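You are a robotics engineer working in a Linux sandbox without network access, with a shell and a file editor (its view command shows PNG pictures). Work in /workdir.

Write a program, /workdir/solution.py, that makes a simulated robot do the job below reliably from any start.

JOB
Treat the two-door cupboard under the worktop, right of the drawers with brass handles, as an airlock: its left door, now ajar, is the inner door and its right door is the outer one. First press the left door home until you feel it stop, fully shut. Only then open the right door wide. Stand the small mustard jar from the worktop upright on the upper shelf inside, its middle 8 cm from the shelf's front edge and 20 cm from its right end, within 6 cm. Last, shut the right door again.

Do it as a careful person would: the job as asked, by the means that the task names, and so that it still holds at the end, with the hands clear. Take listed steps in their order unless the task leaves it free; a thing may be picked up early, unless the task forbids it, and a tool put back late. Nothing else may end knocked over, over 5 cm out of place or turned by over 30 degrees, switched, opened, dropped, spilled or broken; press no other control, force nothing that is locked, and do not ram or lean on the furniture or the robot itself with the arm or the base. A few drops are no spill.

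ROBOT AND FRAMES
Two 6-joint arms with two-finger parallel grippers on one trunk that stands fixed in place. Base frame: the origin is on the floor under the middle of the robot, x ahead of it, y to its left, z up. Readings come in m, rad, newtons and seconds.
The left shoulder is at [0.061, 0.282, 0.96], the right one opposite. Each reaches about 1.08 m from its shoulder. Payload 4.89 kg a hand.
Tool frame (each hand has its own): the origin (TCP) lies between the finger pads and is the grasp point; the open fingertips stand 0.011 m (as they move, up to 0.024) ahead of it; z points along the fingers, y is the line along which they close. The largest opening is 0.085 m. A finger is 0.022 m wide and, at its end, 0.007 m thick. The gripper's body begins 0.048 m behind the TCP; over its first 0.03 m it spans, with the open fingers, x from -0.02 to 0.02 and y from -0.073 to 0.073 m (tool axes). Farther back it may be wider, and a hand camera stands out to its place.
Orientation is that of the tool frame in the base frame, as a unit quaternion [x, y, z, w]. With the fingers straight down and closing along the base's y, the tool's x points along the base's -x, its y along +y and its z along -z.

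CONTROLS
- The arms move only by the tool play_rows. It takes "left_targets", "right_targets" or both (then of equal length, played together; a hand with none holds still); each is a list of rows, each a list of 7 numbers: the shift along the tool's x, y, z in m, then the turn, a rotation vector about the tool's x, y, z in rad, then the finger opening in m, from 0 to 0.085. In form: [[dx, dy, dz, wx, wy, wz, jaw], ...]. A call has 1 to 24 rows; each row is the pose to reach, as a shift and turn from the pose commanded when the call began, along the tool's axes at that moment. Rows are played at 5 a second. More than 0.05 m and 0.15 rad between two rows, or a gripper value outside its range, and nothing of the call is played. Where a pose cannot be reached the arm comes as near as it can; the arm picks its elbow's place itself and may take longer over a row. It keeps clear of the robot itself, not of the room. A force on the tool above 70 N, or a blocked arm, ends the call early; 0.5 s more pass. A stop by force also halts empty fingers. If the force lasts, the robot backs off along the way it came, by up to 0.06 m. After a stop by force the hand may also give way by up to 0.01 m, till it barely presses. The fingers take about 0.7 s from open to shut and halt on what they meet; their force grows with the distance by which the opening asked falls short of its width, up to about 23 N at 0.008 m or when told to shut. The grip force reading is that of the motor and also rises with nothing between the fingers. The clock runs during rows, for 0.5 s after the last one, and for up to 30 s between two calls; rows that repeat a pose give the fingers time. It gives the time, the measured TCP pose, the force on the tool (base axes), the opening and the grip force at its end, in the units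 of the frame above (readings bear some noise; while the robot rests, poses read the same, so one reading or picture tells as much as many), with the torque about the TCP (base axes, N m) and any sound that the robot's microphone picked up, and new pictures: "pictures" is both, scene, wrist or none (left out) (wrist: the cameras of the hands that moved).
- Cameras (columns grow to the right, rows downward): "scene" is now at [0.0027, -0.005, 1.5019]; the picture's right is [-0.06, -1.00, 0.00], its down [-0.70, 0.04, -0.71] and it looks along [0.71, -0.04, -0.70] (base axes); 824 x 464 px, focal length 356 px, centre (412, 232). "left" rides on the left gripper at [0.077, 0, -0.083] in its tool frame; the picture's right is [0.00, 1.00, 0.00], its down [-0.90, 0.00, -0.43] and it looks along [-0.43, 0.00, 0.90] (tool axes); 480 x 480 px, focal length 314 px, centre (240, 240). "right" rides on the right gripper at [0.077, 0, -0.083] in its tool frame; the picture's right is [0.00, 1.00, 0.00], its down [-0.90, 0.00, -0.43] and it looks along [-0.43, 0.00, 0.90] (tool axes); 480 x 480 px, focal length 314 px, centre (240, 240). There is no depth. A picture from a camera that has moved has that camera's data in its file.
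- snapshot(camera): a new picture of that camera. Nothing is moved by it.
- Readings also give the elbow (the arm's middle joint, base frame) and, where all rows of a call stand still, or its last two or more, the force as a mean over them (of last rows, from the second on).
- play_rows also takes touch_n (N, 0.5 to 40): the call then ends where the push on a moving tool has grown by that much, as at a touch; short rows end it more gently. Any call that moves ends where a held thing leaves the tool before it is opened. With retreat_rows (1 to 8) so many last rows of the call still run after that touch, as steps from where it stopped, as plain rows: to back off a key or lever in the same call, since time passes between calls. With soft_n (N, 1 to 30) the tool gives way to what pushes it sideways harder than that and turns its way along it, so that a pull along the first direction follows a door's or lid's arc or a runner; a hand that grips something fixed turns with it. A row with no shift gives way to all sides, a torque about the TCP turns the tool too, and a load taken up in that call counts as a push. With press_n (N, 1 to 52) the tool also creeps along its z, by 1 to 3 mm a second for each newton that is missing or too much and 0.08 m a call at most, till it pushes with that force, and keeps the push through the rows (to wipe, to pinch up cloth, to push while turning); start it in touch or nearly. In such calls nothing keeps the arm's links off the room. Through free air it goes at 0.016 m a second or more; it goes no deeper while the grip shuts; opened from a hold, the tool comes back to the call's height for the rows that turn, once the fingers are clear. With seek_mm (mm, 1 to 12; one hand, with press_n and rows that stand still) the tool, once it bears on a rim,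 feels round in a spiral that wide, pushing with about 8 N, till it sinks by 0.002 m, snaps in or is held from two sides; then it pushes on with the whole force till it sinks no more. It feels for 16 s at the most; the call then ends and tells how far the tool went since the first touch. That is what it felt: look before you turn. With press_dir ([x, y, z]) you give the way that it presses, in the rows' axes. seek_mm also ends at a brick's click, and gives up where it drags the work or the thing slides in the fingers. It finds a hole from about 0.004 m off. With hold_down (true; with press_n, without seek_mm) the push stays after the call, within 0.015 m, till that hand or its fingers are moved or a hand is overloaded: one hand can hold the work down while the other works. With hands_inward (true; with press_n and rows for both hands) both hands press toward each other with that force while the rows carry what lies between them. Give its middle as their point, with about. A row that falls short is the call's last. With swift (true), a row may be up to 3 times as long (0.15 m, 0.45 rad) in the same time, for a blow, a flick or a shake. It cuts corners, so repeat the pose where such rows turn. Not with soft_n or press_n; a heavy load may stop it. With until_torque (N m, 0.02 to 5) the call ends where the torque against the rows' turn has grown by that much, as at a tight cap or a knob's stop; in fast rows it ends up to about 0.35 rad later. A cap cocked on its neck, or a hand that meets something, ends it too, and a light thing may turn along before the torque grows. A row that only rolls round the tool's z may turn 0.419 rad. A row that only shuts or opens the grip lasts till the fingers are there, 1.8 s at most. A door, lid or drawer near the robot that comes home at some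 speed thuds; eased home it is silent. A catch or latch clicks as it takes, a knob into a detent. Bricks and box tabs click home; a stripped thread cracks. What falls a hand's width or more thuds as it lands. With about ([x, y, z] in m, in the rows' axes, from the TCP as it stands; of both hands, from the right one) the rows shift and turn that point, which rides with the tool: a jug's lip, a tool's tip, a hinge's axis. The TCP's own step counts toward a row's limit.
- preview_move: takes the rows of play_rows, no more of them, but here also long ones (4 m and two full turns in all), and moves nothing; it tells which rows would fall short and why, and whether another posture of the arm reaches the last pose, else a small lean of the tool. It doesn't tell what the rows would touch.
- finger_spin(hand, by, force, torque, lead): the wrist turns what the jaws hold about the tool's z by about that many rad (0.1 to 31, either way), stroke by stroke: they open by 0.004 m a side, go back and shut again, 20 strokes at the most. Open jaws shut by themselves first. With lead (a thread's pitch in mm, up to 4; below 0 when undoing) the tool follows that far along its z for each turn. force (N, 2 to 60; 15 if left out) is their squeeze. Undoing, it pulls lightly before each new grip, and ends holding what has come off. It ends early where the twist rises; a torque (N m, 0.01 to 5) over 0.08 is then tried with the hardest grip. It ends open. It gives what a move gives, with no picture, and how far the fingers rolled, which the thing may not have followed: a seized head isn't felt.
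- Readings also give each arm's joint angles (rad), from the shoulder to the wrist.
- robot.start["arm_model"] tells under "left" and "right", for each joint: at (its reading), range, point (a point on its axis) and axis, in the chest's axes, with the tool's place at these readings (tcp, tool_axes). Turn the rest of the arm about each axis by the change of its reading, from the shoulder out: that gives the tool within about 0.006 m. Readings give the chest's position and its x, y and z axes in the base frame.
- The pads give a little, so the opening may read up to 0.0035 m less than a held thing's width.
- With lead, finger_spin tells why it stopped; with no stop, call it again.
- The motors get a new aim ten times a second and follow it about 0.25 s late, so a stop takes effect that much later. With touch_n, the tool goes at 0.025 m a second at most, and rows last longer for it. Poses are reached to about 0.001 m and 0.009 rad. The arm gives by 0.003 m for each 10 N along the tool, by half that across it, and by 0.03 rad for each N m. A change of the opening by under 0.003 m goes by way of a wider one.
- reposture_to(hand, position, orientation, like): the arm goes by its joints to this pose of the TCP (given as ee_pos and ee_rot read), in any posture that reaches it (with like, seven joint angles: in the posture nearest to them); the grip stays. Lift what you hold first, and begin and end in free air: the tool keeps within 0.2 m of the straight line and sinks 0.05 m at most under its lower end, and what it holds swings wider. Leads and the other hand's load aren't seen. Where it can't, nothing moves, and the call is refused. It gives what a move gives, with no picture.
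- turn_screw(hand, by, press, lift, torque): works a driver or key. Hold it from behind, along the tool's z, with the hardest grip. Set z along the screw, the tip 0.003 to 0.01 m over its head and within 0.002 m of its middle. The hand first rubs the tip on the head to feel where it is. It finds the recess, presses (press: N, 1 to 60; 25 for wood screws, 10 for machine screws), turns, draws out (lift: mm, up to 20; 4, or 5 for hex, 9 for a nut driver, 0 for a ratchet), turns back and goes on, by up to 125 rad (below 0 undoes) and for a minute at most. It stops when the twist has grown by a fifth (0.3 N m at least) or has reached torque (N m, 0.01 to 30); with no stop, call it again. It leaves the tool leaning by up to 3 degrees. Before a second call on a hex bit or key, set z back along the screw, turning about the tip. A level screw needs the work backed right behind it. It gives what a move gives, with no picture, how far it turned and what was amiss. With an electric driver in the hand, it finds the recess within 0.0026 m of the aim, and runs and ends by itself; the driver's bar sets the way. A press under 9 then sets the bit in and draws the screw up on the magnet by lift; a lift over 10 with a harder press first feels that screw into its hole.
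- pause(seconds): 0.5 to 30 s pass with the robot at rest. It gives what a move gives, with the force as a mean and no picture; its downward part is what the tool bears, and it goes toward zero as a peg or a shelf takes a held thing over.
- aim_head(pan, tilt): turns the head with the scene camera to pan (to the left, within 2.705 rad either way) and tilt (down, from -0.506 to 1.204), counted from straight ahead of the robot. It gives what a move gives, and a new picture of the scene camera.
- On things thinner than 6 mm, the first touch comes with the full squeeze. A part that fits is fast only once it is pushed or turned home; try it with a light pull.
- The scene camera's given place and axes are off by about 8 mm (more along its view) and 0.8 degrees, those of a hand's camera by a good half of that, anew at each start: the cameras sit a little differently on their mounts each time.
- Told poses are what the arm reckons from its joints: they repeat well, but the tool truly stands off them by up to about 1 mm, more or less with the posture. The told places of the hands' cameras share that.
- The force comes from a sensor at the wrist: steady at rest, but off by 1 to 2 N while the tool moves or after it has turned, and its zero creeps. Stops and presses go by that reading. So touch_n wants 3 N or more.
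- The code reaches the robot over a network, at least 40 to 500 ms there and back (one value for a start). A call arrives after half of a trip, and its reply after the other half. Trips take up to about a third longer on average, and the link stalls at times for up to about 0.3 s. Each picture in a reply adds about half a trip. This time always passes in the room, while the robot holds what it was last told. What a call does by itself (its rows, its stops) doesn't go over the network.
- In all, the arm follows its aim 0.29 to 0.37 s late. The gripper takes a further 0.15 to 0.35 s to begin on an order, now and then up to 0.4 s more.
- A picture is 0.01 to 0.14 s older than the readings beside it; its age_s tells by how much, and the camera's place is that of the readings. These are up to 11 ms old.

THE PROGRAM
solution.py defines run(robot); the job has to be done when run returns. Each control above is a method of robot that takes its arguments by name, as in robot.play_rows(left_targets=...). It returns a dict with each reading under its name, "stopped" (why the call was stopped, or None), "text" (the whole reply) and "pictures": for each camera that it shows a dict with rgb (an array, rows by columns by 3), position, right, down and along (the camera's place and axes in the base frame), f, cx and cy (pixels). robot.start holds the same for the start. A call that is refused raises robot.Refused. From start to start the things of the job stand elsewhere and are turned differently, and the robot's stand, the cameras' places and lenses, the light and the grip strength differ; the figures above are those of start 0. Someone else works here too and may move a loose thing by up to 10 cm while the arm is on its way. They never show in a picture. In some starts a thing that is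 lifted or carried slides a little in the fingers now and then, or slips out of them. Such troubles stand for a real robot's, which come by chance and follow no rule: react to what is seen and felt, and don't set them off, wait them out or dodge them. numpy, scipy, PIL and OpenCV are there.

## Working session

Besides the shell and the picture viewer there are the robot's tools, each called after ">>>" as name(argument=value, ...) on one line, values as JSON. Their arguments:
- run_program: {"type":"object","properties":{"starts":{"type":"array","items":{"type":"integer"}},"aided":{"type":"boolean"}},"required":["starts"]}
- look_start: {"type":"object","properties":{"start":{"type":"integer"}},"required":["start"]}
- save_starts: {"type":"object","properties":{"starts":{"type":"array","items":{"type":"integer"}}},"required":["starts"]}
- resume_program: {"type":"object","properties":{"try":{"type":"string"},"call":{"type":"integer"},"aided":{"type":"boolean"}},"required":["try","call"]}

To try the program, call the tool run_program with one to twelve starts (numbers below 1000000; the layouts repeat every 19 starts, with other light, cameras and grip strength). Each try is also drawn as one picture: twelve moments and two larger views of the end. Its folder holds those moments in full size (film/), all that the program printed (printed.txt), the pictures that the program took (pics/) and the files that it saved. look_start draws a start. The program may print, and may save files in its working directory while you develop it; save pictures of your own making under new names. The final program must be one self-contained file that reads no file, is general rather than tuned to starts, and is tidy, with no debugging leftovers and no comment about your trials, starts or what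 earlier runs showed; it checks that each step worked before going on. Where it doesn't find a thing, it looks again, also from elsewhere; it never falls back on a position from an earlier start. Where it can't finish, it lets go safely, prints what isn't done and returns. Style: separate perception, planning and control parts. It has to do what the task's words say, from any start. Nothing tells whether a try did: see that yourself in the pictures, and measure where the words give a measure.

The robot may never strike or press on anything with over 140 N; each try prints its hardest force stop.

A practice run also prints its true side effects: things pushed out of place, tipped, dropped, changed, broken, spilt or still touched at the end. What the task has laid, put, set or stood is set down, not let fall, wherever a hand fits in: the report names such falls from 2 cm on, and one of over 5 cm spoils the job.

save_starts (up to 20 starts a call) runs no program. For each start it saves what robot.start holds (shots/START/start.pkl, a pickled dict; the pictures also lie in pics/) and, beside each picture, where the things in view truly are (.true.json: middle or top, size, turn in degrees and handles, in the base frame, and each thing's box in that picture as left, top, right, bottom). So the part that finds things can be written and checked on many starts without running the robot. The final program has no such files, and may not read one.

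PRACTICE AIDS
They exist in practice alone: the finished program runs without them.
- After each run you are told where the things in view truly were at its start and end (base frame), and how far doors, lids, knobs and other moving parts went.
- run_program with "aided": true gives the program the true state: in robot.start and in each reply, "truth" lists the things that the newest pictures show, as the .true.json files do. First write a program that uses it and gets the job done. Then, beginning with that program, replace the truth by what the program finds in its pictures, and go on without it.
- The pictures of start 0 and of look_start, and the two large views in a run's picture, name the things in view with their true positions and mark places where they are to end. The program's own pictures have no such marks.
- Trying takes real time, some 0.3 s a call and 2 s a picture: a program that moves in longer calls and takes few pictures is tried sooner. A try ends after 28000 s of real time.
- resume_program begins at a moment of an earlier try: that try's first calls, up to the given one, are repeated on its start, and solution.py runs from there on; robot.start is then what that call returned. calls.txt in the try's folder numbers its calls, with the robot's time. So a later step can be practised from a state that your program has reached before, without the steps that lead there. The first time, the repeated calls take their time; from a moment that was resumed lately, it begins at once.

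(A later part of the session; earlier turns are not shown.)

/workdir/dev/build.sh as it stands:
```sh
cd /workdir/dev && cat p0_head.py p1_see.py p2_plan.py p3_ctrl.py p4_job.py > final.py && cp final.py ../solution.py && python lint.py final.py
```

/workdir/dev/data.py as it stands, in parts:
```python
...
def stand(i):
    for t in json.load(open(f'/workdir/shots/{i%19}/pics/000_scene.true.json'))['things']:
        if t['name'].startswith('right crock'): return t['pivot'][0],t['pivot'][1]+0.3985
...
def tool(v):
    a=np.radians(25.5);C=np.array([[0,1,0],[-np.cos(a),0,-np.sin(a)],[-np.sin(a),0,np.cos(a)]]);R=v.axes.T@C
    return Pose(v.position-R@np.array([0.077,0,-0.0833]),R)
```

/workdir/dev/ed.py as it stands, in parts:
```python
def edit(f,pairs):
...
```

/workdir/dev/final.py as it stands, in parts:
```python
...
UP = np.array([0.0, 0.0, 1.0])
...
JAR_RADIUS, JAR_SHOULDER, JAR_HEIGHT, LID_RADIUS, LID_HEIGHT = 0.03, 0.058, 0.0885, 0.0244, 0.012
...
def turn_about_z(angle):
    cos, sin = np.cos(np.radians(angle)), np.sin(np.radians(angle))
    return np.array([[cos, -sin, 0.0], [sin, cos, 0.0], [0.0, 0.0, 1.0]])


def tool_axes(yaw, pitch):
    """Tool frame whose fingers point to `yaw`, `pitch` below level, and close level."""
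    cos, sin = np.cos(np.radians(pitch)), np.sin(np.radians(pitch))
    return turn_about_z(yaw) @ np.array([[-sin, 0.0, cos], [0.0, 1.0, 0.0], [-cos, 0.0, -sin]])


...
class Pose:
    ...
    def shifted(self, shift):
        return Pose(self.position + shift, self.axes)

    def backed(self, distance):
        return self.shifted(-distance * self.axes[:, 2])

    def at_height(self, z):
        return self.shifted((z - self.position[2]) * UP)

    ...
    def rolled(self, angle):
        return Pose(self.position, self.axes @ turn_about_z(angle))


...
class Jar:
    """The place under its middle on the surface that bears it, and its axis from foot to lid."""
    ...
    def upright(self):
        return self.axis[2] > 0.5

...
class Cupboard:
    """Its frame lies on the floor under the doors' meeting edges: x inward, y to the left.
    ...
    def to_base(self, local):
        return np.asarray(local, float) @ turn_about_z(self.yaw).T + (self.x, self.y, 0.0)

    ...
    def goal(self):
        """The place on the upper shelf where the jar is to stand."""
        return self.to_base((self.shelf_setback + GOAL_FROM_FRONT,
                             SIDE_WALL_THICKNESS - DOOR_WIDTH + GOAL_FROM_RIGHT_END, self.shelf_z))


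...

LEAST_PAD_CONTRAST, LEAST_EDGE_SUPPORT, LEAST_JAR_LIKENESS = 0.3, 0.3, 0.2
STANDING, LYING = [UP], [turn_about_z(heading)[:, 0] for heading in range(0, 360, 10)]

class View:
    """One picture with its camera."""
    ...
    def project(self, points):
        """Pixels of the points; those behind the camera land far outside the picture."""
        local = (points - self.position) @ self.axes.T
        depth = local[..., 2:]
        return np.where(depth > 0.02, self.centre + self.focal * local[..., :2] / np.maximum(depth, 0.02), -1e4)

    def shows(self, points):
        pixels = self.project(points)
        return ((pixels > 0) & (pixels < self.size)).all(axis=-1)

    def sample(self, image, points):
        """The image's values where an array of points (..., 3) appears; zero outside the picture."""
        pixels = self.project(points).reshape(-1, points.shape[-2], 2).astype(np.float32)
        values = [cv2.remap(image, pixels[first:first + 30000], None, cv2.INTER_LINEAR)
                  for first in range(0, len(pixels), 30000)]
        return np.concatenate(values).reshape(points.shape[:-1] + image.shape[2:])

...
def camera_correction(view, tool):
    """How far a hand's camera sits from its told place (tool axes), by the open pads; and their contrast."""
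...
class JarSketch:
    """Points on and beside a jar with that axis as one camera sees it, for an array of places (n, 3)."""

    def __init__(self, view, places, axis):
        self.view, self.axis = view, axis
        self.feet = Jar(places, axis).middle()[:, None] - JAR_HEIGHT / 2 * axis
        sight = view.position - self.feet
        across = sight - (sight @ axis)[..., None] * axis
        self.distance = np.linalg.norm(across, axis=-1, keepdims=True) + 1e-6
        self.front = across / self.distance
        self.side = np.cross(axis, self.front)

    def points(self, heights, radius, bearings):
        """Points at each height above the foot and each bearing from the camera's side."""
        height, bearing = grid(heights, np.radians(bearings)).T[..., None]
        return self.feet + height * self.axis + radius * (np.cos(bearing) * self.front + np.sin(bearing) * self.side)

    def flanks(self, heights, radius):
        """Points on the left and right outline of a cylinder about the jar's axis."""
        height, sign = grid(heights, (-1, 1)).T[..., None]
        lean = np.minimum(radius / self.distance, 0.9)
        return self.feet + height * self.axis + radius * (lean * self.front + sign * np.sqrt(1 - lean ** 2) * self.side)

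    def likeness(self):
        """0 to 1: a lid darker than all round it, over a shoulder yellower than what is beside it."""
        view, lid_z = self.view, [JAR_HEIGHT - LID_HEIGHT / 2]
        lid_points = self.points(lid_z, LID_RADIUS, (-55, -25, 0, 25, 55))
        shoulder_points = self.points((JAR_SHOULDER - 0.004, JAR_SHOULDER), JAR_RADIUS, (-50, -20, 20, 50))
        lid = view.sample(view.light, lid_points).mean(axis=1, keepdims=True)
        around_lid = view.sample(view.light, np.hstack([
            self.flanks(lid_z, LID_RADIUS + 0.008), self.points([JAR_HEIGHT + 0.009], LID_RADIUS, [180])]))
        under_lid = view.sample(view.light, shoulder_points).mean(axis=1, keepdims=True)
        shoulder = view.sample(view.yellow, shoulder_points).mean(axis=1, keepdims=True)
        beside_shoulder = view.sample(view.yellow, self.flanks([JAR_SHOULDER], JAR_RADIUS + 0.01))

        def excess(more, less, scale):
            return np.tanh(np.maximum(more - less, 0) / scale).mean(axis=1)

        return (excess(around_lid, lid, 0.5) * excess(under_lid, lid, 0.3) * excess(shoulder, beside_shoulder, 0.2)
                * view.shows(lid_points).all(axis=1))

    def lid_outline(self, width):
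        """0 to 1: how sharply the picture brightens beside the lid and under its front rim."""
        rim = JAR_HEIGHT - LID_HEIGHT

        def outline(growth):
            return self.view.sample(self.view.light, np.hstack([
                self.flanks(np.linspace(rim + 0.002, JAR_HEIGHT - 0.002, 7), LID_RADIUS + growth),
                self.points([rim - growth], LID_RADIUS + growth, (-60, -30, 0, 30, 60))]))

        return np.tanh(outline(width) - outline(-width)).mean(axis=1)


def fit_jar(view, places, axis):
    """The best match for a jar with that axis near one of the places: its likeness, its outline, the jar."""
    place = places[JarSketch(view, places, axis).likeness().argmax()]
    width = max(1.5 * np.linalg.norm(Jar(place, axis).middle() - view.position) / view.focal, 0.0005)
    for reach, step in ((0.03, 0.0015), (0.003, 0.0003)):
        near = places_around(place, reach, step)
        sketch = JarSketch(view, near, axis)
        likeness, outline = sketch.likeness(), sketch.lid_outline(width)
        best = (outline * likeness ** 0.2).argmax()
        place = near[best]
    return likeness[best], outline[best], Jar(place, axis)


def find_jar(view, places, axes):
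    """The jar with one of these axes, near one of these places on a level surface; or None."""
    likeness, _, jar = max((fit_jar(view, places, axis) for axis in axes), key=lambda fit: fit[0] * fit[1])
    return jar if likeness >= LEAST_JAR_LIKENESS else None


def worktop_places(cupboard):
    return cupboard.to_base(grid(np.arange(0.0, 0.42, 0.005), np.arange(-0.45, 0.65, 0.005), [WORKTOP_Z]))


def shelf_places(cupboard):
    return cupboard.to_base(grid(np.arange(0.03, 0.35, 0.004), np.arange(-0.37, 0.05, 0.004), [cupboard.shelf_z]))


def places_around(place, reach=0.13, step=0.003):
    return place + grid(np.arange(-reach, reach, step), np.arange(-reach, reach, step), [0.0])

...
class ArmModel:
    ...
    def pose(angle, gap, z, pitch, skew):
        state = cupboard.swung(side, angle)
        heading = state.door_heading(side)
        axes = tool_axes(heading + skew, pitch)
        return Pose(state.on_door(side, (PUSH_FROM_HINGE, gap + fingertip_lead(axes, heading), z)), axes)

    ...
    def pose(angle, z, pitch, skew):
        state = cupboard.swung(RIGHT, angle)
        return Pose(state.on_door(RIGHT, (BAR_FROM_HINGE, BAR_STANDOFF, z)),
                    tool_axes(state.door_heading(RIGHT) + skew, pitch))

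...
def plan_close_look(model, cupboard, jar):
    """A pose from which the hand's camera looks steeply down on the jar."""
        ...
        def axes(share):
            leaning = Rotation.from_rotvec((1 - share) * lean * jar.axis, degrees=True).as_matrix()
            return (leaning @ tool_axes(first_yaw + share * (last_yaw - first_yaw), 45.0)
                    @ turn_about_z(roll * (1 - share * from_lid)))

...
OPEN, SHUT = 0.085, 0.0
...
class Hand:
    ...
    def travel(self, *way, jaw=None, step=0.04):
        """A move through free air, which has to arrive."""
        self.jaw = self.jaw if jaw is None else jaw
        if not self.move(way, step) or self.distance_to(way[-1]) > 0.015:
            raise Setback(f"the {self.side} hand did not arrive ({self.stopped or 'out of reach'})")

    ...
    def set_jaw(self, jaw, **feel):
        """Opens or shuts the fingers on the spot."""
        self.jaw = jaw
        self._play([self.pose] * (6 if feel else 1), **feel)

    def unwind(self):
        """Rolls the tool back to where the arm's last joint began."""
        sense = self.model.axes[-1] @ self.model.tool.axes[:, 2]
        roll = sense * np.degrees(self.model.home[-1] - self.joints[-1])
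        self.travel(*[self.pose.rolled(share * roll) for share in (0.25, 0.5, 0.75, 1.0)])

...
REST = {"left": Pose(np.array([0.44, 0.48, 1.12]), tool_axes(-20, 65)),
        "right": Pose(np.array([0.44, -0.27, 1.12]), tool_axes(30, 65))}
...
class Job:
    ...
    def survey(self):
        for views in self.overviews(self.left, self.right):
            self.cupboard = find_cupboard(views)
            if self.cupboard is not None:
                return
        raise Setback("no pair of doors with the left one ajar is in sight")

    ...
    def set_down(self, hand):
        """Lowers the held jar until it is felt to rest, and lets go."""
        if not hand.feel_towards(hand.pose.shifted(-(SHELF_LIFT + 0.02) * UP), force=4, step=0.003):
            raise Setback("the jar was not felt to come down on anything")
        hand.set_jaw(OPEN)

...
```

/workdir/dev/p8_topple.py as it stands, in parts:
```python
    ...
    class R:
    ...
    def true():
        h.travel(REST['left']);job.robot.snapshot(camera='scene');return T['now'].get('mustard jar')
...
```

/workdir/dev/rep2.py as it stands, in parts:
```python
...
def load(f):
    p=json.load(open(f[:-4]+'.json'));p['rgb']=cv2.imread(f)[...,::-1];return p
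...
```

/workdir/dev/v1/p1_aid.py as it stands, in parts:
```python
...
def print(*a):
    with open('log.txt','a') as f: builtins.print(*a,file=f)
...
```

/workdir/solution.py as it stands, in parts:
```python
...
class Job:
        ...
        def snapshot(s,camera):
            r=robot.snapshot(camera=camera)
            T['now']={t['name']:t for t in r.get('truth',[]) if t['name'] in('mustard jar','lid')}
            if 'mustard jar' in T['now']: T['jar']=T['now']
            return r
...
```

View /workdir/dev/m.png

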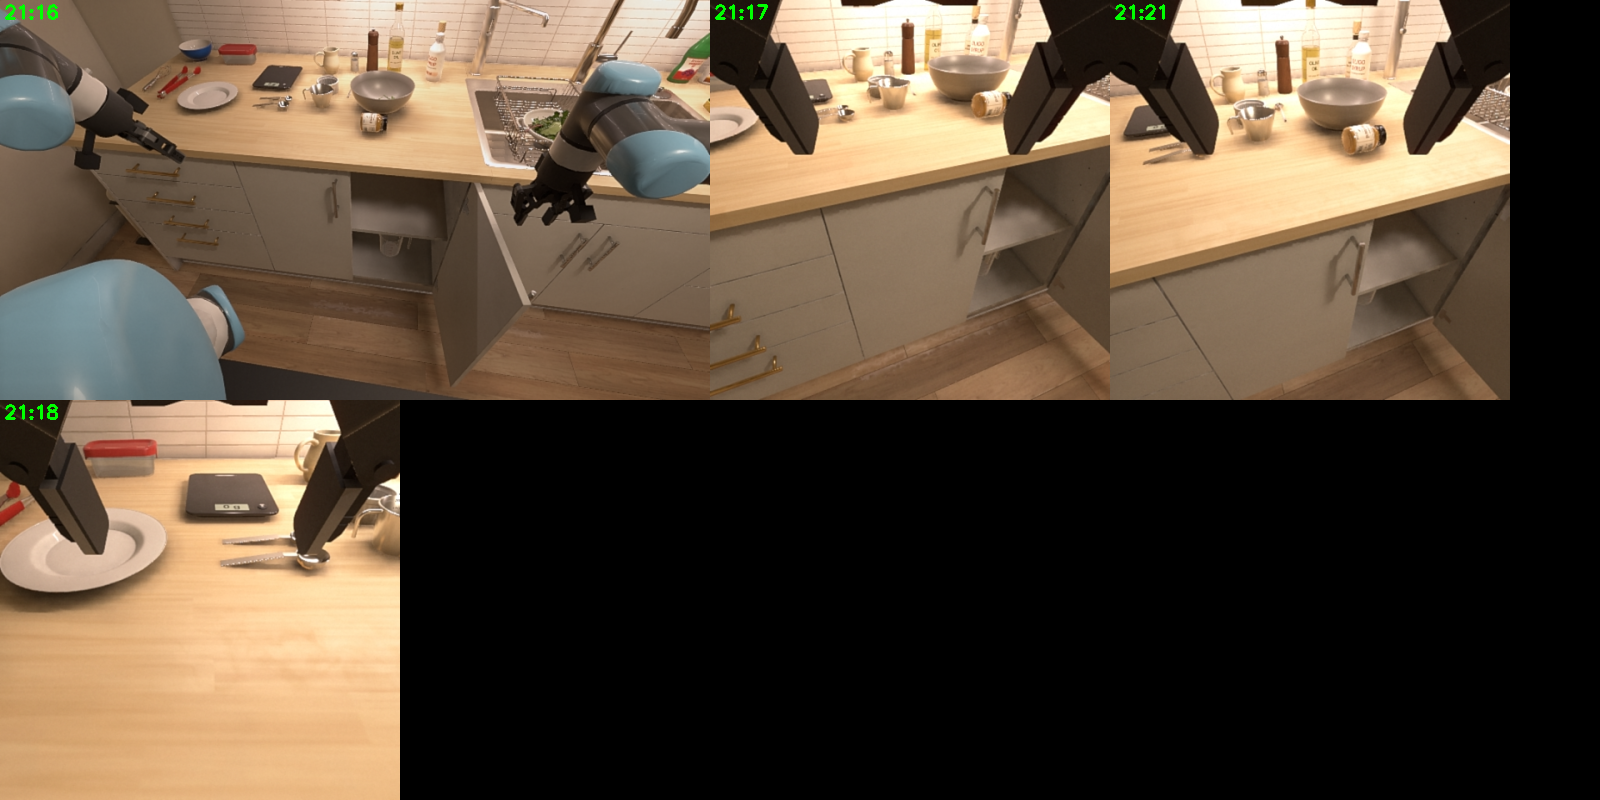

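```bash
cd /workdir/dev && cat > p9_data.py <<'E'


import pickle
def run(robot):
    job=Job(robot);job.survey();c=job.cupboard;h=job.left;rec=[]
    rng=np.random.default_rng(int(robot.start['left_ee_pos'][0]*1e4))
    def centre(r): return next((np.array(t['centre']) for t in r['truth'] if t['name']=='mustard jar'),None)
    def shot(cam,kind):
        r=robot.snapshot(camera=cam);p=r['pictures'][cam]
        rec.append(dict(pic=p,corr=0.0 if cam=='scene' else h.pose.axes@h.camera_shift,kind=kind,heading=heading,centre=centre(r),cup=(c.x,c.y,c.yaw),k=k));return centre(r)
    m=centre(robot.snapshot(camera='scene'));ax=tool_axes(20,45)
    g=Pose(m+0.005*UP,ax).backed(0.005);h.travel(g.backed(0.09).at_height(1.04),g.backed(0.09),g,jaw=OPEN);h.set_jaw(SHUT)
    e=Pose(c.to_base((0.09,0.0,0.985)),tool_axes(20,45));s=-np.sign(h.joints[-1])*np.sign(h.model.axes[-1]@h.model.tool.axes[:,2])
    h.travel(g.at_height(0.985),e,*[e.rolled(s*a) for a in (60,120,180)]);job.set_down(h);h.travel(h.pose.backed(0.06),h.pose.backed(0.06).at_height(1.02));h.unwind()
    heading=200.0
    for k in range(9):
        h.travel(REST['left']);m=shot('scene','head');shot('left','rest')
        if m is None: break
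        h.travel(plan_close_look(h.model,c,Jar(np.array([*(m[:2]+rng.uniform(-0.025,0.025,2)),0.9]),UP)));shot('left','close')
        if k==8: break
        yaw=(heading+20+90)%180-90-20
        g=Pose(m+0.003*UP,tool_axes(yaw,90));h.travel(g.at_height(1.02),g);h.set_jaw(SHUT)
        e=Pose(c.to_base((rng.uniform(0.03,min(0.16,0.82-c.x)),rng.uniform(-0.15,0.1),0.933)),tool_axes(yaw+40,90))
        h.travel(g.shifted(0.01*UP),e.shifted(0.01*UP),e,step=0.03);h.set_jaw(OPEN);h.travel(e.at_height(1.02));heading+=40
    pickle.dump(rec,open('rec.pkl','wb'))
E
cat final.py p9_data.py > ../solution.py
```

```text
(no output)
```

>>> run_program(starts=[34,21,25,9], aided=true)

```text
start 34: the program ran to its end; ended at 183 s after 100 calls; force stops 0; side effects: mustard jar tipped; picture: runs/016_start34/film.png
truly, at the start (base frame, m): left crockery cupboard door middle [0.575, 0.458, 0.511], turned to 20.0 degrees (shut 0.0, open 108.0); right crockery cupboard door middle [0.644, 0.051, 0.511], turned to 0.0 degrees (shut 0.0, open 108.0); mustard jar middle [0.793, 0.303, 0.943], turned 93.0 degrees; lid middle [0.793, 0.303, 0.983], turned 93.0 degrees; wire hook hanger middle [0.748, -0.25, 0.945], turned -90.0 degrees; radish sprout middle [0.781, -0.31, 0.967], turned -68.0 degrees; cress sprig middle [0.789, -0.332, 0.966], turned 171.0 degrees; cress leaf middle [0.81, -0.309, 0.953], turned -4.0 degrees; cress leaf middle [0.752, -0.352, 0.953], turned -53.0 degrees; lettuce leaf middle [0.782, -0.351, 0.967], turned 70.0 degrees; cress sprig middle [0.816, -0.328, 0.954], turned -47.0 degrees; pak choi leaf middle [0.743, -0.389, 0.957], turned 76.0 degrees; cress sprig middle [0.762, -0.373, 0.949], turned -80.0 degrees; cress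 sprig middle [0.802, -0.362, 0.986], turned -74.0 degrees; cress sprig middle [0.781, -0.379, 0.96], turned -90.0 degrees; radish sprout middle [0.824, -0.321, 0.957], turned -46.0 degrees
truly, at the end (base frame, m): left crockery cupboard door middle [0.575, 0.458, 0.511], turned to 20.0 degrees (shut 0.0, open 108.0); right crockery cupboard door middle [0.644, 0.051, 0.511], turned to 0.0 degrees (shut 0.0, open 108.0); mustard jar middle [0.746, 0.106, 0.929], turned -110.0 degrees; lid middle [0.709, 0.12, 0.929], turned -110.0 degrees; wire hook hanger middle [0.748, -0.25, 0.945], turned -90.0 degrees; pak choi leaf middle [0.743, -0.389, 0.957], turned 76.0 degrees; cress leaf middle [0.752, -0.352, 0.953], turned -53.0 degrees; radish sprout middle [0.754, -0.396, 0.972], turned -169.0 degrees; pak choi leaf middle [0.753, -0.411, 0.965], turned -164.0 degrees; cress sprig middle [0.762, -0.373, 0.949], turned -80.0 degrees; cress sprig middle [0.773, -0.4, 0.982], turned 50.0 degrees; lettuce leaf middle [0.782, -0.351, 0.967], turned 70.0 degrees; radish sprout middle [0.781, -0.31, 0.967], turned -68.0 degrees; cress leaf middle [0.768, -0.39, 0.957], turned -144.0 degrees; cress leaf middle [0.776, -0.339, 0.943], turned -116.0 degrees; cress sprig middle [0.789, -0.332, 0.966], turned 171.0 degrees
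truly, parts that move: left crockery cupboard door turns from 0 (shut) to 108 (open) degrees: 20 at the start, 20 to 20 on the way, 20 at the end; right crockery cupboard door turns from 0 (shut) to 108 (open) degrees: 0 at the start, 0 to 0 on the way, 0 at the end

start 21: the program ran to its end; ended at 201 s after 101 calls; force stops 0; side effects: mustard jar tipped; picture: runs/016_start21/film.png
truly, at the start (base frame, m): left crockery cupboard door middle [0.675, 0.358, 0.511], turned to 20.0 degrees (shut 0.0, open 108.0); right crockery cupboard door middle [0.744, -0.049, 0.511], turned to 0.0 degrees (shut 0.0, open 108.0); mustard jar middle [0.847, 0.17, 0.943], turned 80.0 degrees; lid middle [0.847, 0.17, 0.983], turned 80.0 degrees; wire hook hanger middle [0.848, -0.35, 0.945], turned -90.0 degrees
truly, at the end (base frame, m): left crockery cupboard door middle [0.675, 0.358, 0.511], turned to 20.0 degrees (shut 0.0, open 108.0); right crockery cupboard door middle [0.744, -0.049, 0.511], turned to 0.0 degrees (shut 0.0, open 108.0); mustard jar middle [0.767, 0.166, 0.93], turned 70.0 degrees; lid middle [0.73, 0.179, 0.93], turned 70.0 degrees; steel measuring cup middle [1.06, 0.325, 0.932], turned -90.0 degrees; grey bowl middle [1.069, 0.08, 0.946], turned -90.0 degrees
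truly, parts that move: left crockery cupboard door turns from 0 (shut) to 108 (open) degrees: 20 at the start, 20 to 20 on the way, 20 at the end; right crockery cupboard door turns from 0 (shut) to 108 (open) degrees: 0 at the start, 0 to 0 on the way, 0 at the end; kitchen scale tare button slides from 0 (shut) to 2 (open) mm: -0 at the start, -0 to -0 on the way, -0 at the end

start 25: the program ran to its end; ended at 187 s after 100 calls; force stops 0; side effects: mustard jar tipped; picture: runs/016_start25/film.png
truly, at the start (base frame, m): left crockery cupboard door middle [0.625, 0.358, 0.511], turned to 20.0 degrees (shut 0.0, open 108.0); right crockery cupboard door middle [0.694, -0.049, 0.511], turned to 0.0 degrees (shut 0.0, open 108.0); mustard jar middle [0.79, 0.137, 0.943], turned 153.0 degrees; lid middle [0.79, 0.137, 0.983], turned 153.0 degrees; wire hook hanger middle [0.798, -0.35, 0.945], turned -90.0 degrees; radish sprout middle [0.831, -0.41, 0.967], turned -68.0 degrees; cress sprig middle [0.839, -0.432, 0.966], turned 171.0 degrees; cress leaf middle [0.802, -0.452, 0.953], turned -53.0 degrees
truly, at the end (base frame, m): left crockery cupboard door middle [0.625, 0.358, 0.511], turned to 20.0 degrees (shut 0.0, open 108.0); right crockery cupboard door middle [0.694, -0.049, 0.511], turned to 0.0 degrees (shut 0.0, open 108.0); mustard jar middle [0.789, 0.024, 0.929], turned -111.0 degrees; lid middle [0.752, 0.038, 0.929], turned -111.0 degrees; grey bowl middle [1.033, 0.08, 0.946], turned -90.0 degrees; wire hook hanger middle [0.798, -0.35, 0.945], turned -90.0 degrees; pak choi leaf middle [0.793, -0.489, 0.957], turned 76.0 degrees
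truly, parts that move: left crockery cupboard door turns from 0 (shut) to 108 (open) degrees: 20 at the start, 20 to 20 on the way, 20 at the end; right crockery cupboard door turns from 0 (shut) to 108 (open) degrees: 0 at the start, 0 to 0 on the way, 0 at the end

start 9: the program ran to its end; ended at 205 s after 100 calls; force stops 0; side effects: mustard jar tipped; picture: runs/016_start9/film.png
truly, at the start (base frame, m): left crockery cupboard door middle [0.675, 0.358, 0.511], turned to 20.0 degrees (shut 0.0, open 108.0); right crockery cupboard door middle [0.744, -0.049, 0.511], turned to 0.0 degrees (shut 0.0, open 108.0); mustard jar middle [0.88, 0.251, 0.943], turned 155.0 degrees; lid middle [0.88, 0.251, 0.983], turned 155.0 degrees; wire hook hanger middle [0.848, -0.35, 0.945], turned -90.0 degrees
truly, at the end (base frame, m): left crockery cupboard door middle [0.675, 0.358, 0.511], turned to 20.0 degrees (shut 0.0, open 108.0); right crockery cupboard door middle [0.744, -0.049, 0.511], turned to 0.0 degrees (shut 0.0, open 108.0); mustard jar middle [0.783, 0.007, 0.93], turned -110.0 degrees; lid middle [0.745, 0.02, 0.93], turned -110.0 degrees; wire hook hanger middle [0.848, -0.35, 0.945], turned -90.0 degrees; grey bowl middle [1.065, 0.08, 0.946], turned -90.0 degrees
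truly, parts that move: left crockery cupboard door turns from 0 (shut) to 108 (open) degrees: 20 at the start, 20 to 20 on the way, 20 at the end; right crockery cupboard door turns from 0 (shut) to 108 (open) degrees: 0 at the start, 0 to 0 on the way, 0 at the end
```

```bash
cd /workdir/dev && cp v2/final.py ../solution.py && md5sum ../solution.py && cat > ly.py <<'E'
import pickle,glob,numpy as np,cv2
import final as F
def lying():
    D=[]
    for r in sorted(glob.glob('/workdir/runs/016_start*')):
        rec=pickle.load(open(r+'/rec.pkl','rb'));C={}
        for x in rec:
            if x['centre'] is not None: C[x['k']]=x['centre']
        for x in rec:
            if x['k'] not in C: continue
            x['view']=F.View(x['pic'],x['corr']);x['axis']=F.turn_about_z(x['heading'])[:,0];x['run']=r.split('start')[-1]
            x['place']=np.array([*(C[x['k']][:2]+0.001*x['axis'][:2]),0.9]);x['cupboard']=F.Cupboard(*x['cup']);D.append(x)
    return D
E
python - <<'E'
from ly import *
D=lying();rows=[]
for run,kind in (('34','close'),('9','close'),('21','head'),('25','rest')):
    T=[]
    for x in D:
        if x['run']==run and x['kind']==kind:
            v=x['view'];m=x['place']+0.03*F.UP;c=v.project(m);s=int(0.07*v.focal/((m-v.position)@v.axes[2]))
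            im=cv2.resize(cv2.getRectSubPix(np.ascontiguousarray(x['pic']['rgb'][...,::-1]).astype(np.uint8),(2*s,2*s),tuple(map(float,c))),(150,150),interpolation=cv2.INTER_CUBIC)
            if kind!='head': im=im[::-1,::-1].copy()
            cv2.putText(im,'%d'%(x['heading']%360),(2,14),0,0.5,(255,0,0),1);T.append(im)
    rows.append(np.hstack(T))
cv2.imwrite('m.png',np.vstack(rows));print(len(D))
E
```

```text
9d8a83a975f304caeaff7b34876ae6e3  ../solution.py
108
```

View /workdir/dev/m.png

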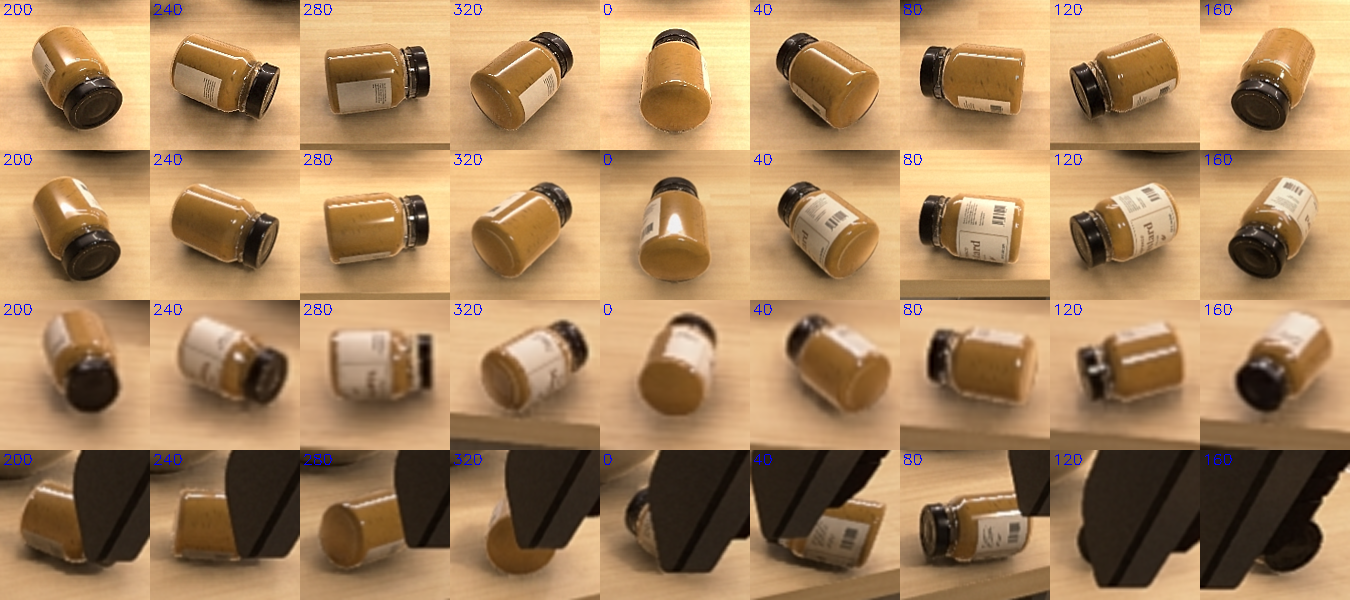

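```bash
cd /workdir/dev && nproc && cat > mkset.py <<'E'
from ly import *
import json
from data import stand,tool
def load(f):
    p=json.load(open(f[:-4]+'.json'));p['rgb']=cv2.imread(f)[...,::-1];return p
def jar(i):
    for f in ('scene','left'):
        for t in json.load(open(f'/workdir/shots/{i%19}/pics/000_{f}.true.json'))['things']:
            if t['name']=='mustard jar': return np.array([*t['centre'][:2],0.9])
S=[dict(kind='L'+x['kind'],pic=x['pic'],corr=x['corr'],place=x['place'],axis=x['axis'],cup=x['cupboard'],name='%s:%d'%(x['run'],x['heading']%360)) for x in lying()]
for r in sorted(sum([glob.glob(f'/workdir/runs/{a}_start*') for a in ('011','012','014')],[])):
    n=int(r.split('start')[-1]);X,Y=stand(n);c=F.Cupboard(X,Y,0,0,98,0.037,0.52)
    fs=sorted(glob.glob(r+'/pics/*_left.png'));v=F.View(load(fs[1]));s,_=F.camera_correction(v,tool(v));sc=sorted(glob.glob(r+'/pics/*_scene.png'))
    def add(kind,f,place):
        p=load(f);S.append(dict(kind=kind,pic=p,corr=0.0 if 'scene' in f else tool(F.View(p)).axes@s,place=place,axis=F.UP,cup=c,name=str(n)))
    add('Shead',sc[4],jar(n));add('Sclose',fs[5],jar(n));add('Sgrasp',fs[6],jar(n))
    if n!=3017:
        add('Nhead',sc[-1],None);add('Nrest',fs[-1],None)
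        low=[f for f in fs if json.load(open(f[:-4]+'.json'))['position'][2]<0.7];add('Sshelf',low[-1],c.goal()-[0.006,0,0])
for r,y0 in (('009_start21',0.35),('015_start15',0.6),('015_start7',0.5),('015_start2',0.5)):
    X,Y=stand(int(r.split('start')[-1]));seen=set()
    for f in sorted(glob.glob(f'/workdir/runs/{r}/pics/*_left.png')):
        p=load(f);q=np.array(p['position']);key=tuple(q.round(2))
        if q[1]>y0 and q[0]>X-0.25 and q[2]<1.14 and key not in seen:
            seen.add(key);S.append(dict(kind='Nclose',pic=p,corr=0.0,place=None,around=np.array([q[0]+0.2,q[1],0.9]),axis=F.UP,cup=F.Cupboard(X,Y,0),name=r[-2:]))
pickle.dump(S,open('set.pkl','wb'))
import collections;print(collections.Counter(s['kind'] for s in S))
E
python mkset.py; cat > ev.py <<'E'
import pickle,sys,numpy as np,importlib
from multiprocessing import Pool
import cv2;cv2.setNumThreads(1)
M=importlib.import_module(sys.argv[1]);import final as F
S=[s for s in pickle.load(open('set.pkl','rb')) if s['kind'] in sys.argv[2].split(',')]
def one(s):
    v=M.View(s['pic'],s['corr']);k=s['kind']
    if k[1:] in('head','rest'): P=M.worktop_places(s['cup']);A=M.STANDING if k[0]=='S' else M.LYING
    elif k=='Sshelf': P=M.shelf_places(s['cup']);A=M.STANDING
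    else: P=M.places_around(s.get('around',s['place'])+[0.011,-0.007,0]);A=M.STANDING+(M.LYING if k!='Sgrasp' else [])
    fits=[M.fit_jar(v,P,a) for a in A];sc=[f[0]*f[1] for f in fits];l,o,j=fits[int(np.argmax(sc))]
    margin=(sc[0]/max(sc[1:]) if len(A)>len(M.LYING) else 0)
    if s['place'] is None: return k,s['name'],l,o,0,0,0,0
    e=1000*(j.place-s['place']);return k,s['name'],l,o,e[0],e[1],np.degrees(np.arccos(np.clip(j.axis@s['axis'],-1,1))),margin
with Pool(int(sys.argv[3]) if len(sys.argv)>3 else 4) as P: R=P.map(one,S,1)
for k in sys.argv[2].split(','):
    r=[x for x in R if x[0]==k];a=np.array([x[2:] for x in r],float);q=lambda v,f='%.2f':'/'.join(f%x for x in np.percentile(v,(0,50,100)))
    lim=(60,50) if k[1:] in('head','rest') else (25,15);bad=(np.hypot(a[:,2],a[:,3])>lim[0])|(a[:,4]>lim[1]);g=a[~bad]
    print(k,len(r),'like',q(g[:,0]),'out',q(g[:,1]),'prod',q(g[:,0]*g[:,1]),'' if k[0]=='N' else 'ex %s ey %s ang %s S/L %s'%(q(g[:,2],'%.0f'),q(g[:,3],'%.0f'),q(g[:,4],'%.0f'),q(a[:,5])),'BAD',bad.sum(),['%s(%.0f,%.0f,%.0f)'%(x[1],*x[4:7]) for x,b in zip(r,bad) if b][:7])
E
time OMP_NUM_THREADS=1 python ev.py final Lclose,Sclose,Nclose,Lhead,Nhead,Shead,Sgrasp,Sshelf
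```

```text
2
Counter({'Lhead': 36, 'Lrest': 36, 'Lclose': 36, 'Shead': 36, 'Sclose': 36, 'Sgrasp': 36, 'Nhead': 35, 'Nrest': 35, 'Sshelf': 35, 'Nclose': 11})
Lclose 36 like 0.14/0.57/0.72 out 0.33/0.44/0.60 prod 0.07/0.26/0.39 ex -18/-4/7 ey -6/0/6 ang 0/0/10 S/L 0.01/0.12/0.51 BAD 7 ['21:40(-15,23,160)', '21:80(1,1,30)', '25:40(-54,-45,20)', '34:0(-9,13,20)', '34:40(11,-13,30)', '34:80(1,1,30)', '9:40(-118,43,140)']
Sclose 36 like 0.39/0.62/0.74 out 0.20/0.56/0.65 prod 0.10/0.36/0.43 ex -5/-1/7 ey -2/-0/2 ang 0/0/0 S/L 1.27/2.87/4.68 BAD 0 []
Nclose 11 like 0.13/0.16/0.23 out 0.30/0.38/0.78 prod 0.05/0.07/0.11  BAD 0 []
Lhead 36 like 0.27/0.48/0.63 out 0.39/0.62/0.81 prod 0.12/0.31/0.51 ex -36/4/25 ey -13/-5/9 ang 0/5/40 S/L 0.00/0.00/0.00 BAD 10 ['21:320(1,706,170)', '21:0(-20,-39,90)', '25:320(6,-3,60)', '25:0(-20,-9,160)', '25:40(15,633,90)', '34:320(58,454,170)', '34:0(4,8,160)']
Nhead 35 like 0.10/0.19/0.23 out 0.31/0.51/0.63 prod 0.03/0.09/0.13  BAD 0 []
Shead 36 like 0.17/0.53/0.65 out 0.30/0.68/0.79 prod 0.06/0.37/0.52 ex -34/-4/28 ey -21/-2/16 ang 0/0/0 S/L 0.00/0.00/0.00 BAD 0 []
Sgrasp 36 like 0.44/0.60/0.72 out 0.40/0.53/0.84 prod 0.20/0.33/0.56 ex -12/1/13 ey -2/-0/2 ang 0/0/0 S/L 0.00/0.00/0.00 BAD 0 []
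Sshelf 35 like 0.29/0.48/0.56 out 0.19/0.30/0.51 prod 0.09/0.14/0.26 ex -10/14/22 ey -5/1/8 ang 0/0/0 S/L 0.00/0.00/0.00 BAD 2 ['3005(26,1,0)', '3019(26,2,0)']
real	3m49.836s
user	6m56.140s
sys	0m38.695s
```

```bash
cd /workdir/dev && python - <<'E'
from ed import edit
edit('p1_see.py',[
('''        self.side = np.cross(axis, self.front)
''','''        self.side = np.cross(axis, self.front)
        self.facing = np.where(sight @ axis > JAR_HEIGHT / 2, 1.0, -1.0)[..., None]
'''),
('''as one camera sees it, for an array of places (n, 3)."""''','''as one camera sees it, for an array of places (n, 3).

    `facing` is 1 where the lid's end faces the camera and -1 where the foot's end does.
    """'''),
(("    def likeness(self)","def fit_jar"),'''    def likeness(self):
        """0 to 1: a lid darker than all round it, on a jar whose near end is yellower than what is beside it."""
        view, lid_z, bearings = self.view, [JAR_HEIGHT - LID_HEIGHT / 2], (-50, -20, 20, 50)
        from_foot = self.facing < 0
        lid_points = self.points(lid_z, LID_RADIUS, (-55, -25, 0, 25, 55)) + from_foot * 0.002 * self.axis
        around_points = np.hstack([self.flanks(lid_z, LID_RADIUS + 0.008),
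                                   self.points([JAR_HEIGHT + 0.009], self.facing * LID_RADIUS, [180])])
        end_points = np.where(from_foot, self.points((0.002, 0.005), JAR_RADIUS / 2, bearings),
                              self.points((JAR_SHOULDER - 0.004, JAR_SHOULDER), JAR_RADIUS, bearings))
        beside_points = self.flanks([JAR_SHOULDER], JAR_RADIUS + 0.01) - from_foot * JAR_SHOULDER * self.axis

        def mean(image, points):
            return view.sample(image, points).mean(axis=1, keepdims=True)

        def excess(difference, scale):
            return np.tanh(np.maximum(difference, 0) / scale).mean(axis=1)

        lid = mean(view.light, lid_points)
        return (excess(view.sample(view.light, around_points) - lid, 0.5)
                * excess(mean(view.light, end_points) - lid, 0.3)
                * excess(mean(view.yellow, end_points) - view.sample(view.yellow, beside_points), 0.2)
                * view.shows(lid_points).all(axis=1))

    def lid_outline(self, width):
        """0 to 1: how sharply the picture brightens beside the lid and past its rim."""
        middle = JAR_HEIGHT - LID_HEIGHT / 2

        def outline(growth):
            rim = self.points([middle], LID_RADIUS + growth, (-60, -30, 0, 30, 60))
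            return self.view.sample(self.view.light, np.hstack([
                self.flanks(middle + np.linspace(-0.004, 0.004, 7), LID_RADIUS + growth),
                rim - self.facing * (LID_HEIGHT / 2 + growth) * self.axis]))

        return np.tanh(outline(width) - outline(-width)).mean(axis=1)

    def body_outline(self, width):
        """0 to 1: how much the colour changes across the body's flanks and round its foot."""
        def outline(growth):
            return np.hstack([self.flanks(np.linspace(0.006, JAR_SHOULDER, 5), JAR_RADIUS + growth),
                              self.points([0.002 - growth], self.facing * (JAR_RADIUS + growth), (-50, -20, 20, 50))])

        light, yellow = (self.view.sample(image, outline(width)) - self.view.sample(image, outline(-width))
                         for image in (self.view.light, self.view.yellow))
        return np.tanh(2 * np.abs(light) + 4 * np.abs(yellow)).mean(axis=1)


'''),
('''        likeness, outline = sketch.likeness(), sketch.lid_outline(width)
''','''        likeness, outline = sketch.likeness(), sketch.lid_outline(width) * sketch.body_outline(2 * width)
'''),
])
E
cat p0_head.py p1_see.py p2_plan.py p3_ctrl.py p4_job.py > final.py; time OMP_NUM_THREADS=1 python ev.py final Lclose,Sclose,Nclose,Lhead,Shead,Sgrasp,Sshelf 2
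```

```text
Lclose 36 like 0.17/0.55/0.69 out 0.17/0.32/0.56 prod 0.04/0.16/0.37 ex -14/-5/-1 ey -3/-0/6 ang 0/0/10 S/L 0.00/0.03/0.18 BAD 0 []
Sclose 36 like 0.41/0.65/0.78 out 0.09/0.32/0.44 prod 0.05/0.21/0.30 ex -3/1/7 ey -2/-0/8 ang 0/0/0 S/L 1.09/2.94/6.40 BAD 0 []
Nclose 11 like 0.09/0.16/0.18 out 0.09/0.11/0.24 prod 0.01/0.02/0.04  BAD 0 []
Lhead 36 like 0.30/0.49/0.64 out 0.26/0.39/0.64 prod 0.10/0.19/0.39 ex -32/-1/26 ey -17/-5/5 ang 0/0/20 S/L 0.00/0.00/0.00 BAD 3 ['21:0(279,267,80)', '34:0(159,684,60)', '9:0(-32,-19,150)']
Shead 36 like 0.15/0.50/0.67 out 0.21/0.46/0.67 prod 0.04/0.23/0.42 ex -34/-5/27 ey -22/-2/16 ang 0/0/0 S/L 0.00/0.00/0.00 BAD 0 []
Sgrasp 36 like 0.45/0.60/0.71 out 0.21/0.34/0.55 prod 0.12/0.20/0.35 ex -3/2/13 ey -2/-0/2 ang 0/0/0 S/L 0.00/0.00/0.00 BAD 0 []
Sshelf 35 like 0.39/0.49/0.53 out 0.09/0.17/0.32 prod 0.04/0.08/0.16 ex -4/14/23 ey -3/1/8 ang 0/0/0 S/L 0.00/0.00/0.00 BAD 3 ['3003(25,1,0)', '3005(26,3,0)', '3019(26,1,0)']
real	3m21.249s
user	6m18.325s
sys	0m15.653s
```

```bash
cd /workdir/dev && cat > t13.py <<'E'
import pickle,numpy as np,cv2,final as F
S=pickle.load(open('set.pkl','rb'));R=[]
for s in S:
    if s['kind'] in('Sclose','Lclose'):
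        v=F.View(s['pic'],s['corr']);l,o,j=F.fit_jar(v,F.places_around(s['place']),s['axis']);R.append((s['kind'],l*o,l,o,j,s,v))
T=[]
for k in ('Sclose','Lclose'):
    r=sorted([x for x in R if x[0]==k],key=lambda x:x[1]);print(k,[(x[5]['name'],round(float(x[2]),2),round(float(x[3]),2)) for x in r[:7]])
    for x in r[:3]:
        v=x[6];im=np.ascontiguousarray(x[5]['pic']['rgb'][...,::-1]).astype(np.uint8);sk=F.JarSketch(v,x[4].place[None],x[4].axis)
        for p in v.project(np.hstack([sk.flanks([0.005,0.03,0.058],0.03),sk.flanks([0.078,0.088],0.0244)]))[0]: cv2.circle(im,tuple(np.round(p).astype(int)),1,(0,255,0),-1)
        T.append(cv2.getRectSubPix(im,(220,220),tuple(map(float,v.project(x[4].middle()))))[::-1,::-1])
cv2.imwrite('m.png',np.hstack(T))
E
python t13.py
```

```text
Sclose [('3013', 0.52, 0.09), ('999001', 0.42, 0.2), ('2006', 0.54, 0.16), ('3019', 0.52, 0.17), ('2012', 0.56, 0.19), ('3014', 0.41, 0.32), ('3005', 0.56, 0.26)]
Lclose [('34:0', 0.12, 0.28), ('9:320', 0.14, 0.37), ('21:0', 0.24, 0.22), ('21:320', 0.15, 0.34), ('9:160', 0.38, 0.25), ('9:200', 0.47, 0.24), ('25:0', 0.58, 0.19)]
```

View /workdir/dev/m.png

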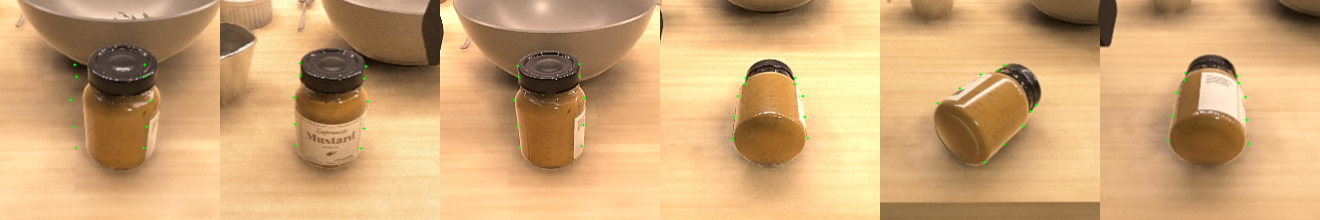

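```bash
cd /workdir/dev && python - <<'E'
from ed import edit
edit('p1_see.py',[
("from_foot * 0.002 * self.axis","from_foot * 0.004 * self.axis"),
(("def fit_jar","def worktop_places"),'''def fit_jar(view, places, axis):
    """The best match for a jar with that axis near one of the places: its likeness, its outline, the jar."""
    place = places[JarSketch(view, places, axis).likeness().argmax()]
    width = max(1.5 * np.linalg.norm(Jar(place, axis).middle() - view.position) / view.focal, 0.0005)
    for reach, step in ((0.03, 0.0015), (0.003, 0.0003)):
        near = places_around(place, reach, step)
        sketch = JarSketch(view, near, axis)
        place = near[(sketch.lid_outline(width) * sketch.likeness() ** 0.2).argmax()]
    sketch = JarSketch(view, place[None], axis)
    return sketch.likeness()[0], sketch.lid_outline(width)[0] * sketch.body_outline(2 * width)[0], Jar(place, axis)


def find_jar(view, places, axes):
    """The jar with one of these axes, near one of these places on a level surface; or None."""
    fits = [fit_jar(view, places, axis) for axis in axes]
    scores = [likeness * outline * (STANDING_ODDS if jar.upright() else 1.0) for likeness, outline, jar in fits]
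    likeness, _, jar = fits[np.argmax(scores)]
    return jar if likeness >= LEAST_JAR_LIKENESS else None


'''),
("LEAST_JAR_LIKENESS = 0.3, 0.3, 0.2\n","LEAST_JAR_LIKENESS, STANDING_ODDS = 0.3, 0.3, 0.2, 2.0\n"),
])
E
cat p0_head.py p1_see.py p2_plan.py p3_ctrl.py p4_job.py > final.py; time OMP_NUM_THREADS=1 python ev.py final Lclose,Sclose,Nclose,Lhead,Sgrasp,Sshelf 2
```

```text
Lclose 36 like 0.22/0.56/0.74 out 0.09/0.29/0.54 prod 0.04/0.16/0.37 ex -15/-5/-1 ey -8/-0/3 ang 0/0/10 S/L 0.00/0.02/0.17 BAD 0 []
Sclose 36 like 0.39/0.62/0.74 out 0.07/0.30/0.42 prod 0.03/0.18/0.28 ex -5/-1/7 ey -2/-0/2 ang 0/0/0 S/L 1.05/3.15/8.84 BAD 0 []
Nclose 11 like 0.09/0.13/0.16 out 0.09/0.11/0.15 prod 0.01/0.01/0.02  BAD 0 []
Lhead 36 like 0.20/0.47/0.63 out 0.23/0.37/0.64 prod 0.07/0.17/0.39 ex -30/-0/27 ey -18/-5/7 ang 0/0/20 S/L 0.00/0.00/0.00 BAD 3 ['21:0(279,265,80)', '34:0(161,682,60)', '9:0(-26,-19,160)']
Sgrasp 36 like 0.44/0.60/0.72 out 0.15/0.32/0.53 prod 0.08/0.19/0.34 ex -12/1/13 ey -2/-0/2 ang 0/0/0 S/L 0.00/0.00/0.00 BAD 0 []
Sshelf 35 like 0.29/0.48/0.56 out 0.08/0.14/0.28 prod 0.03/0.07/0.15 ex -10/14/22 ey -5/1/8 ang 0/0/0 S/L 0.00/0.00/0.00 BAD 2 ['3005(26,1,0)', '3019(26,2,0)']
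real	2m37.045s
user	4m55.269s
sys	0m14.204s
```

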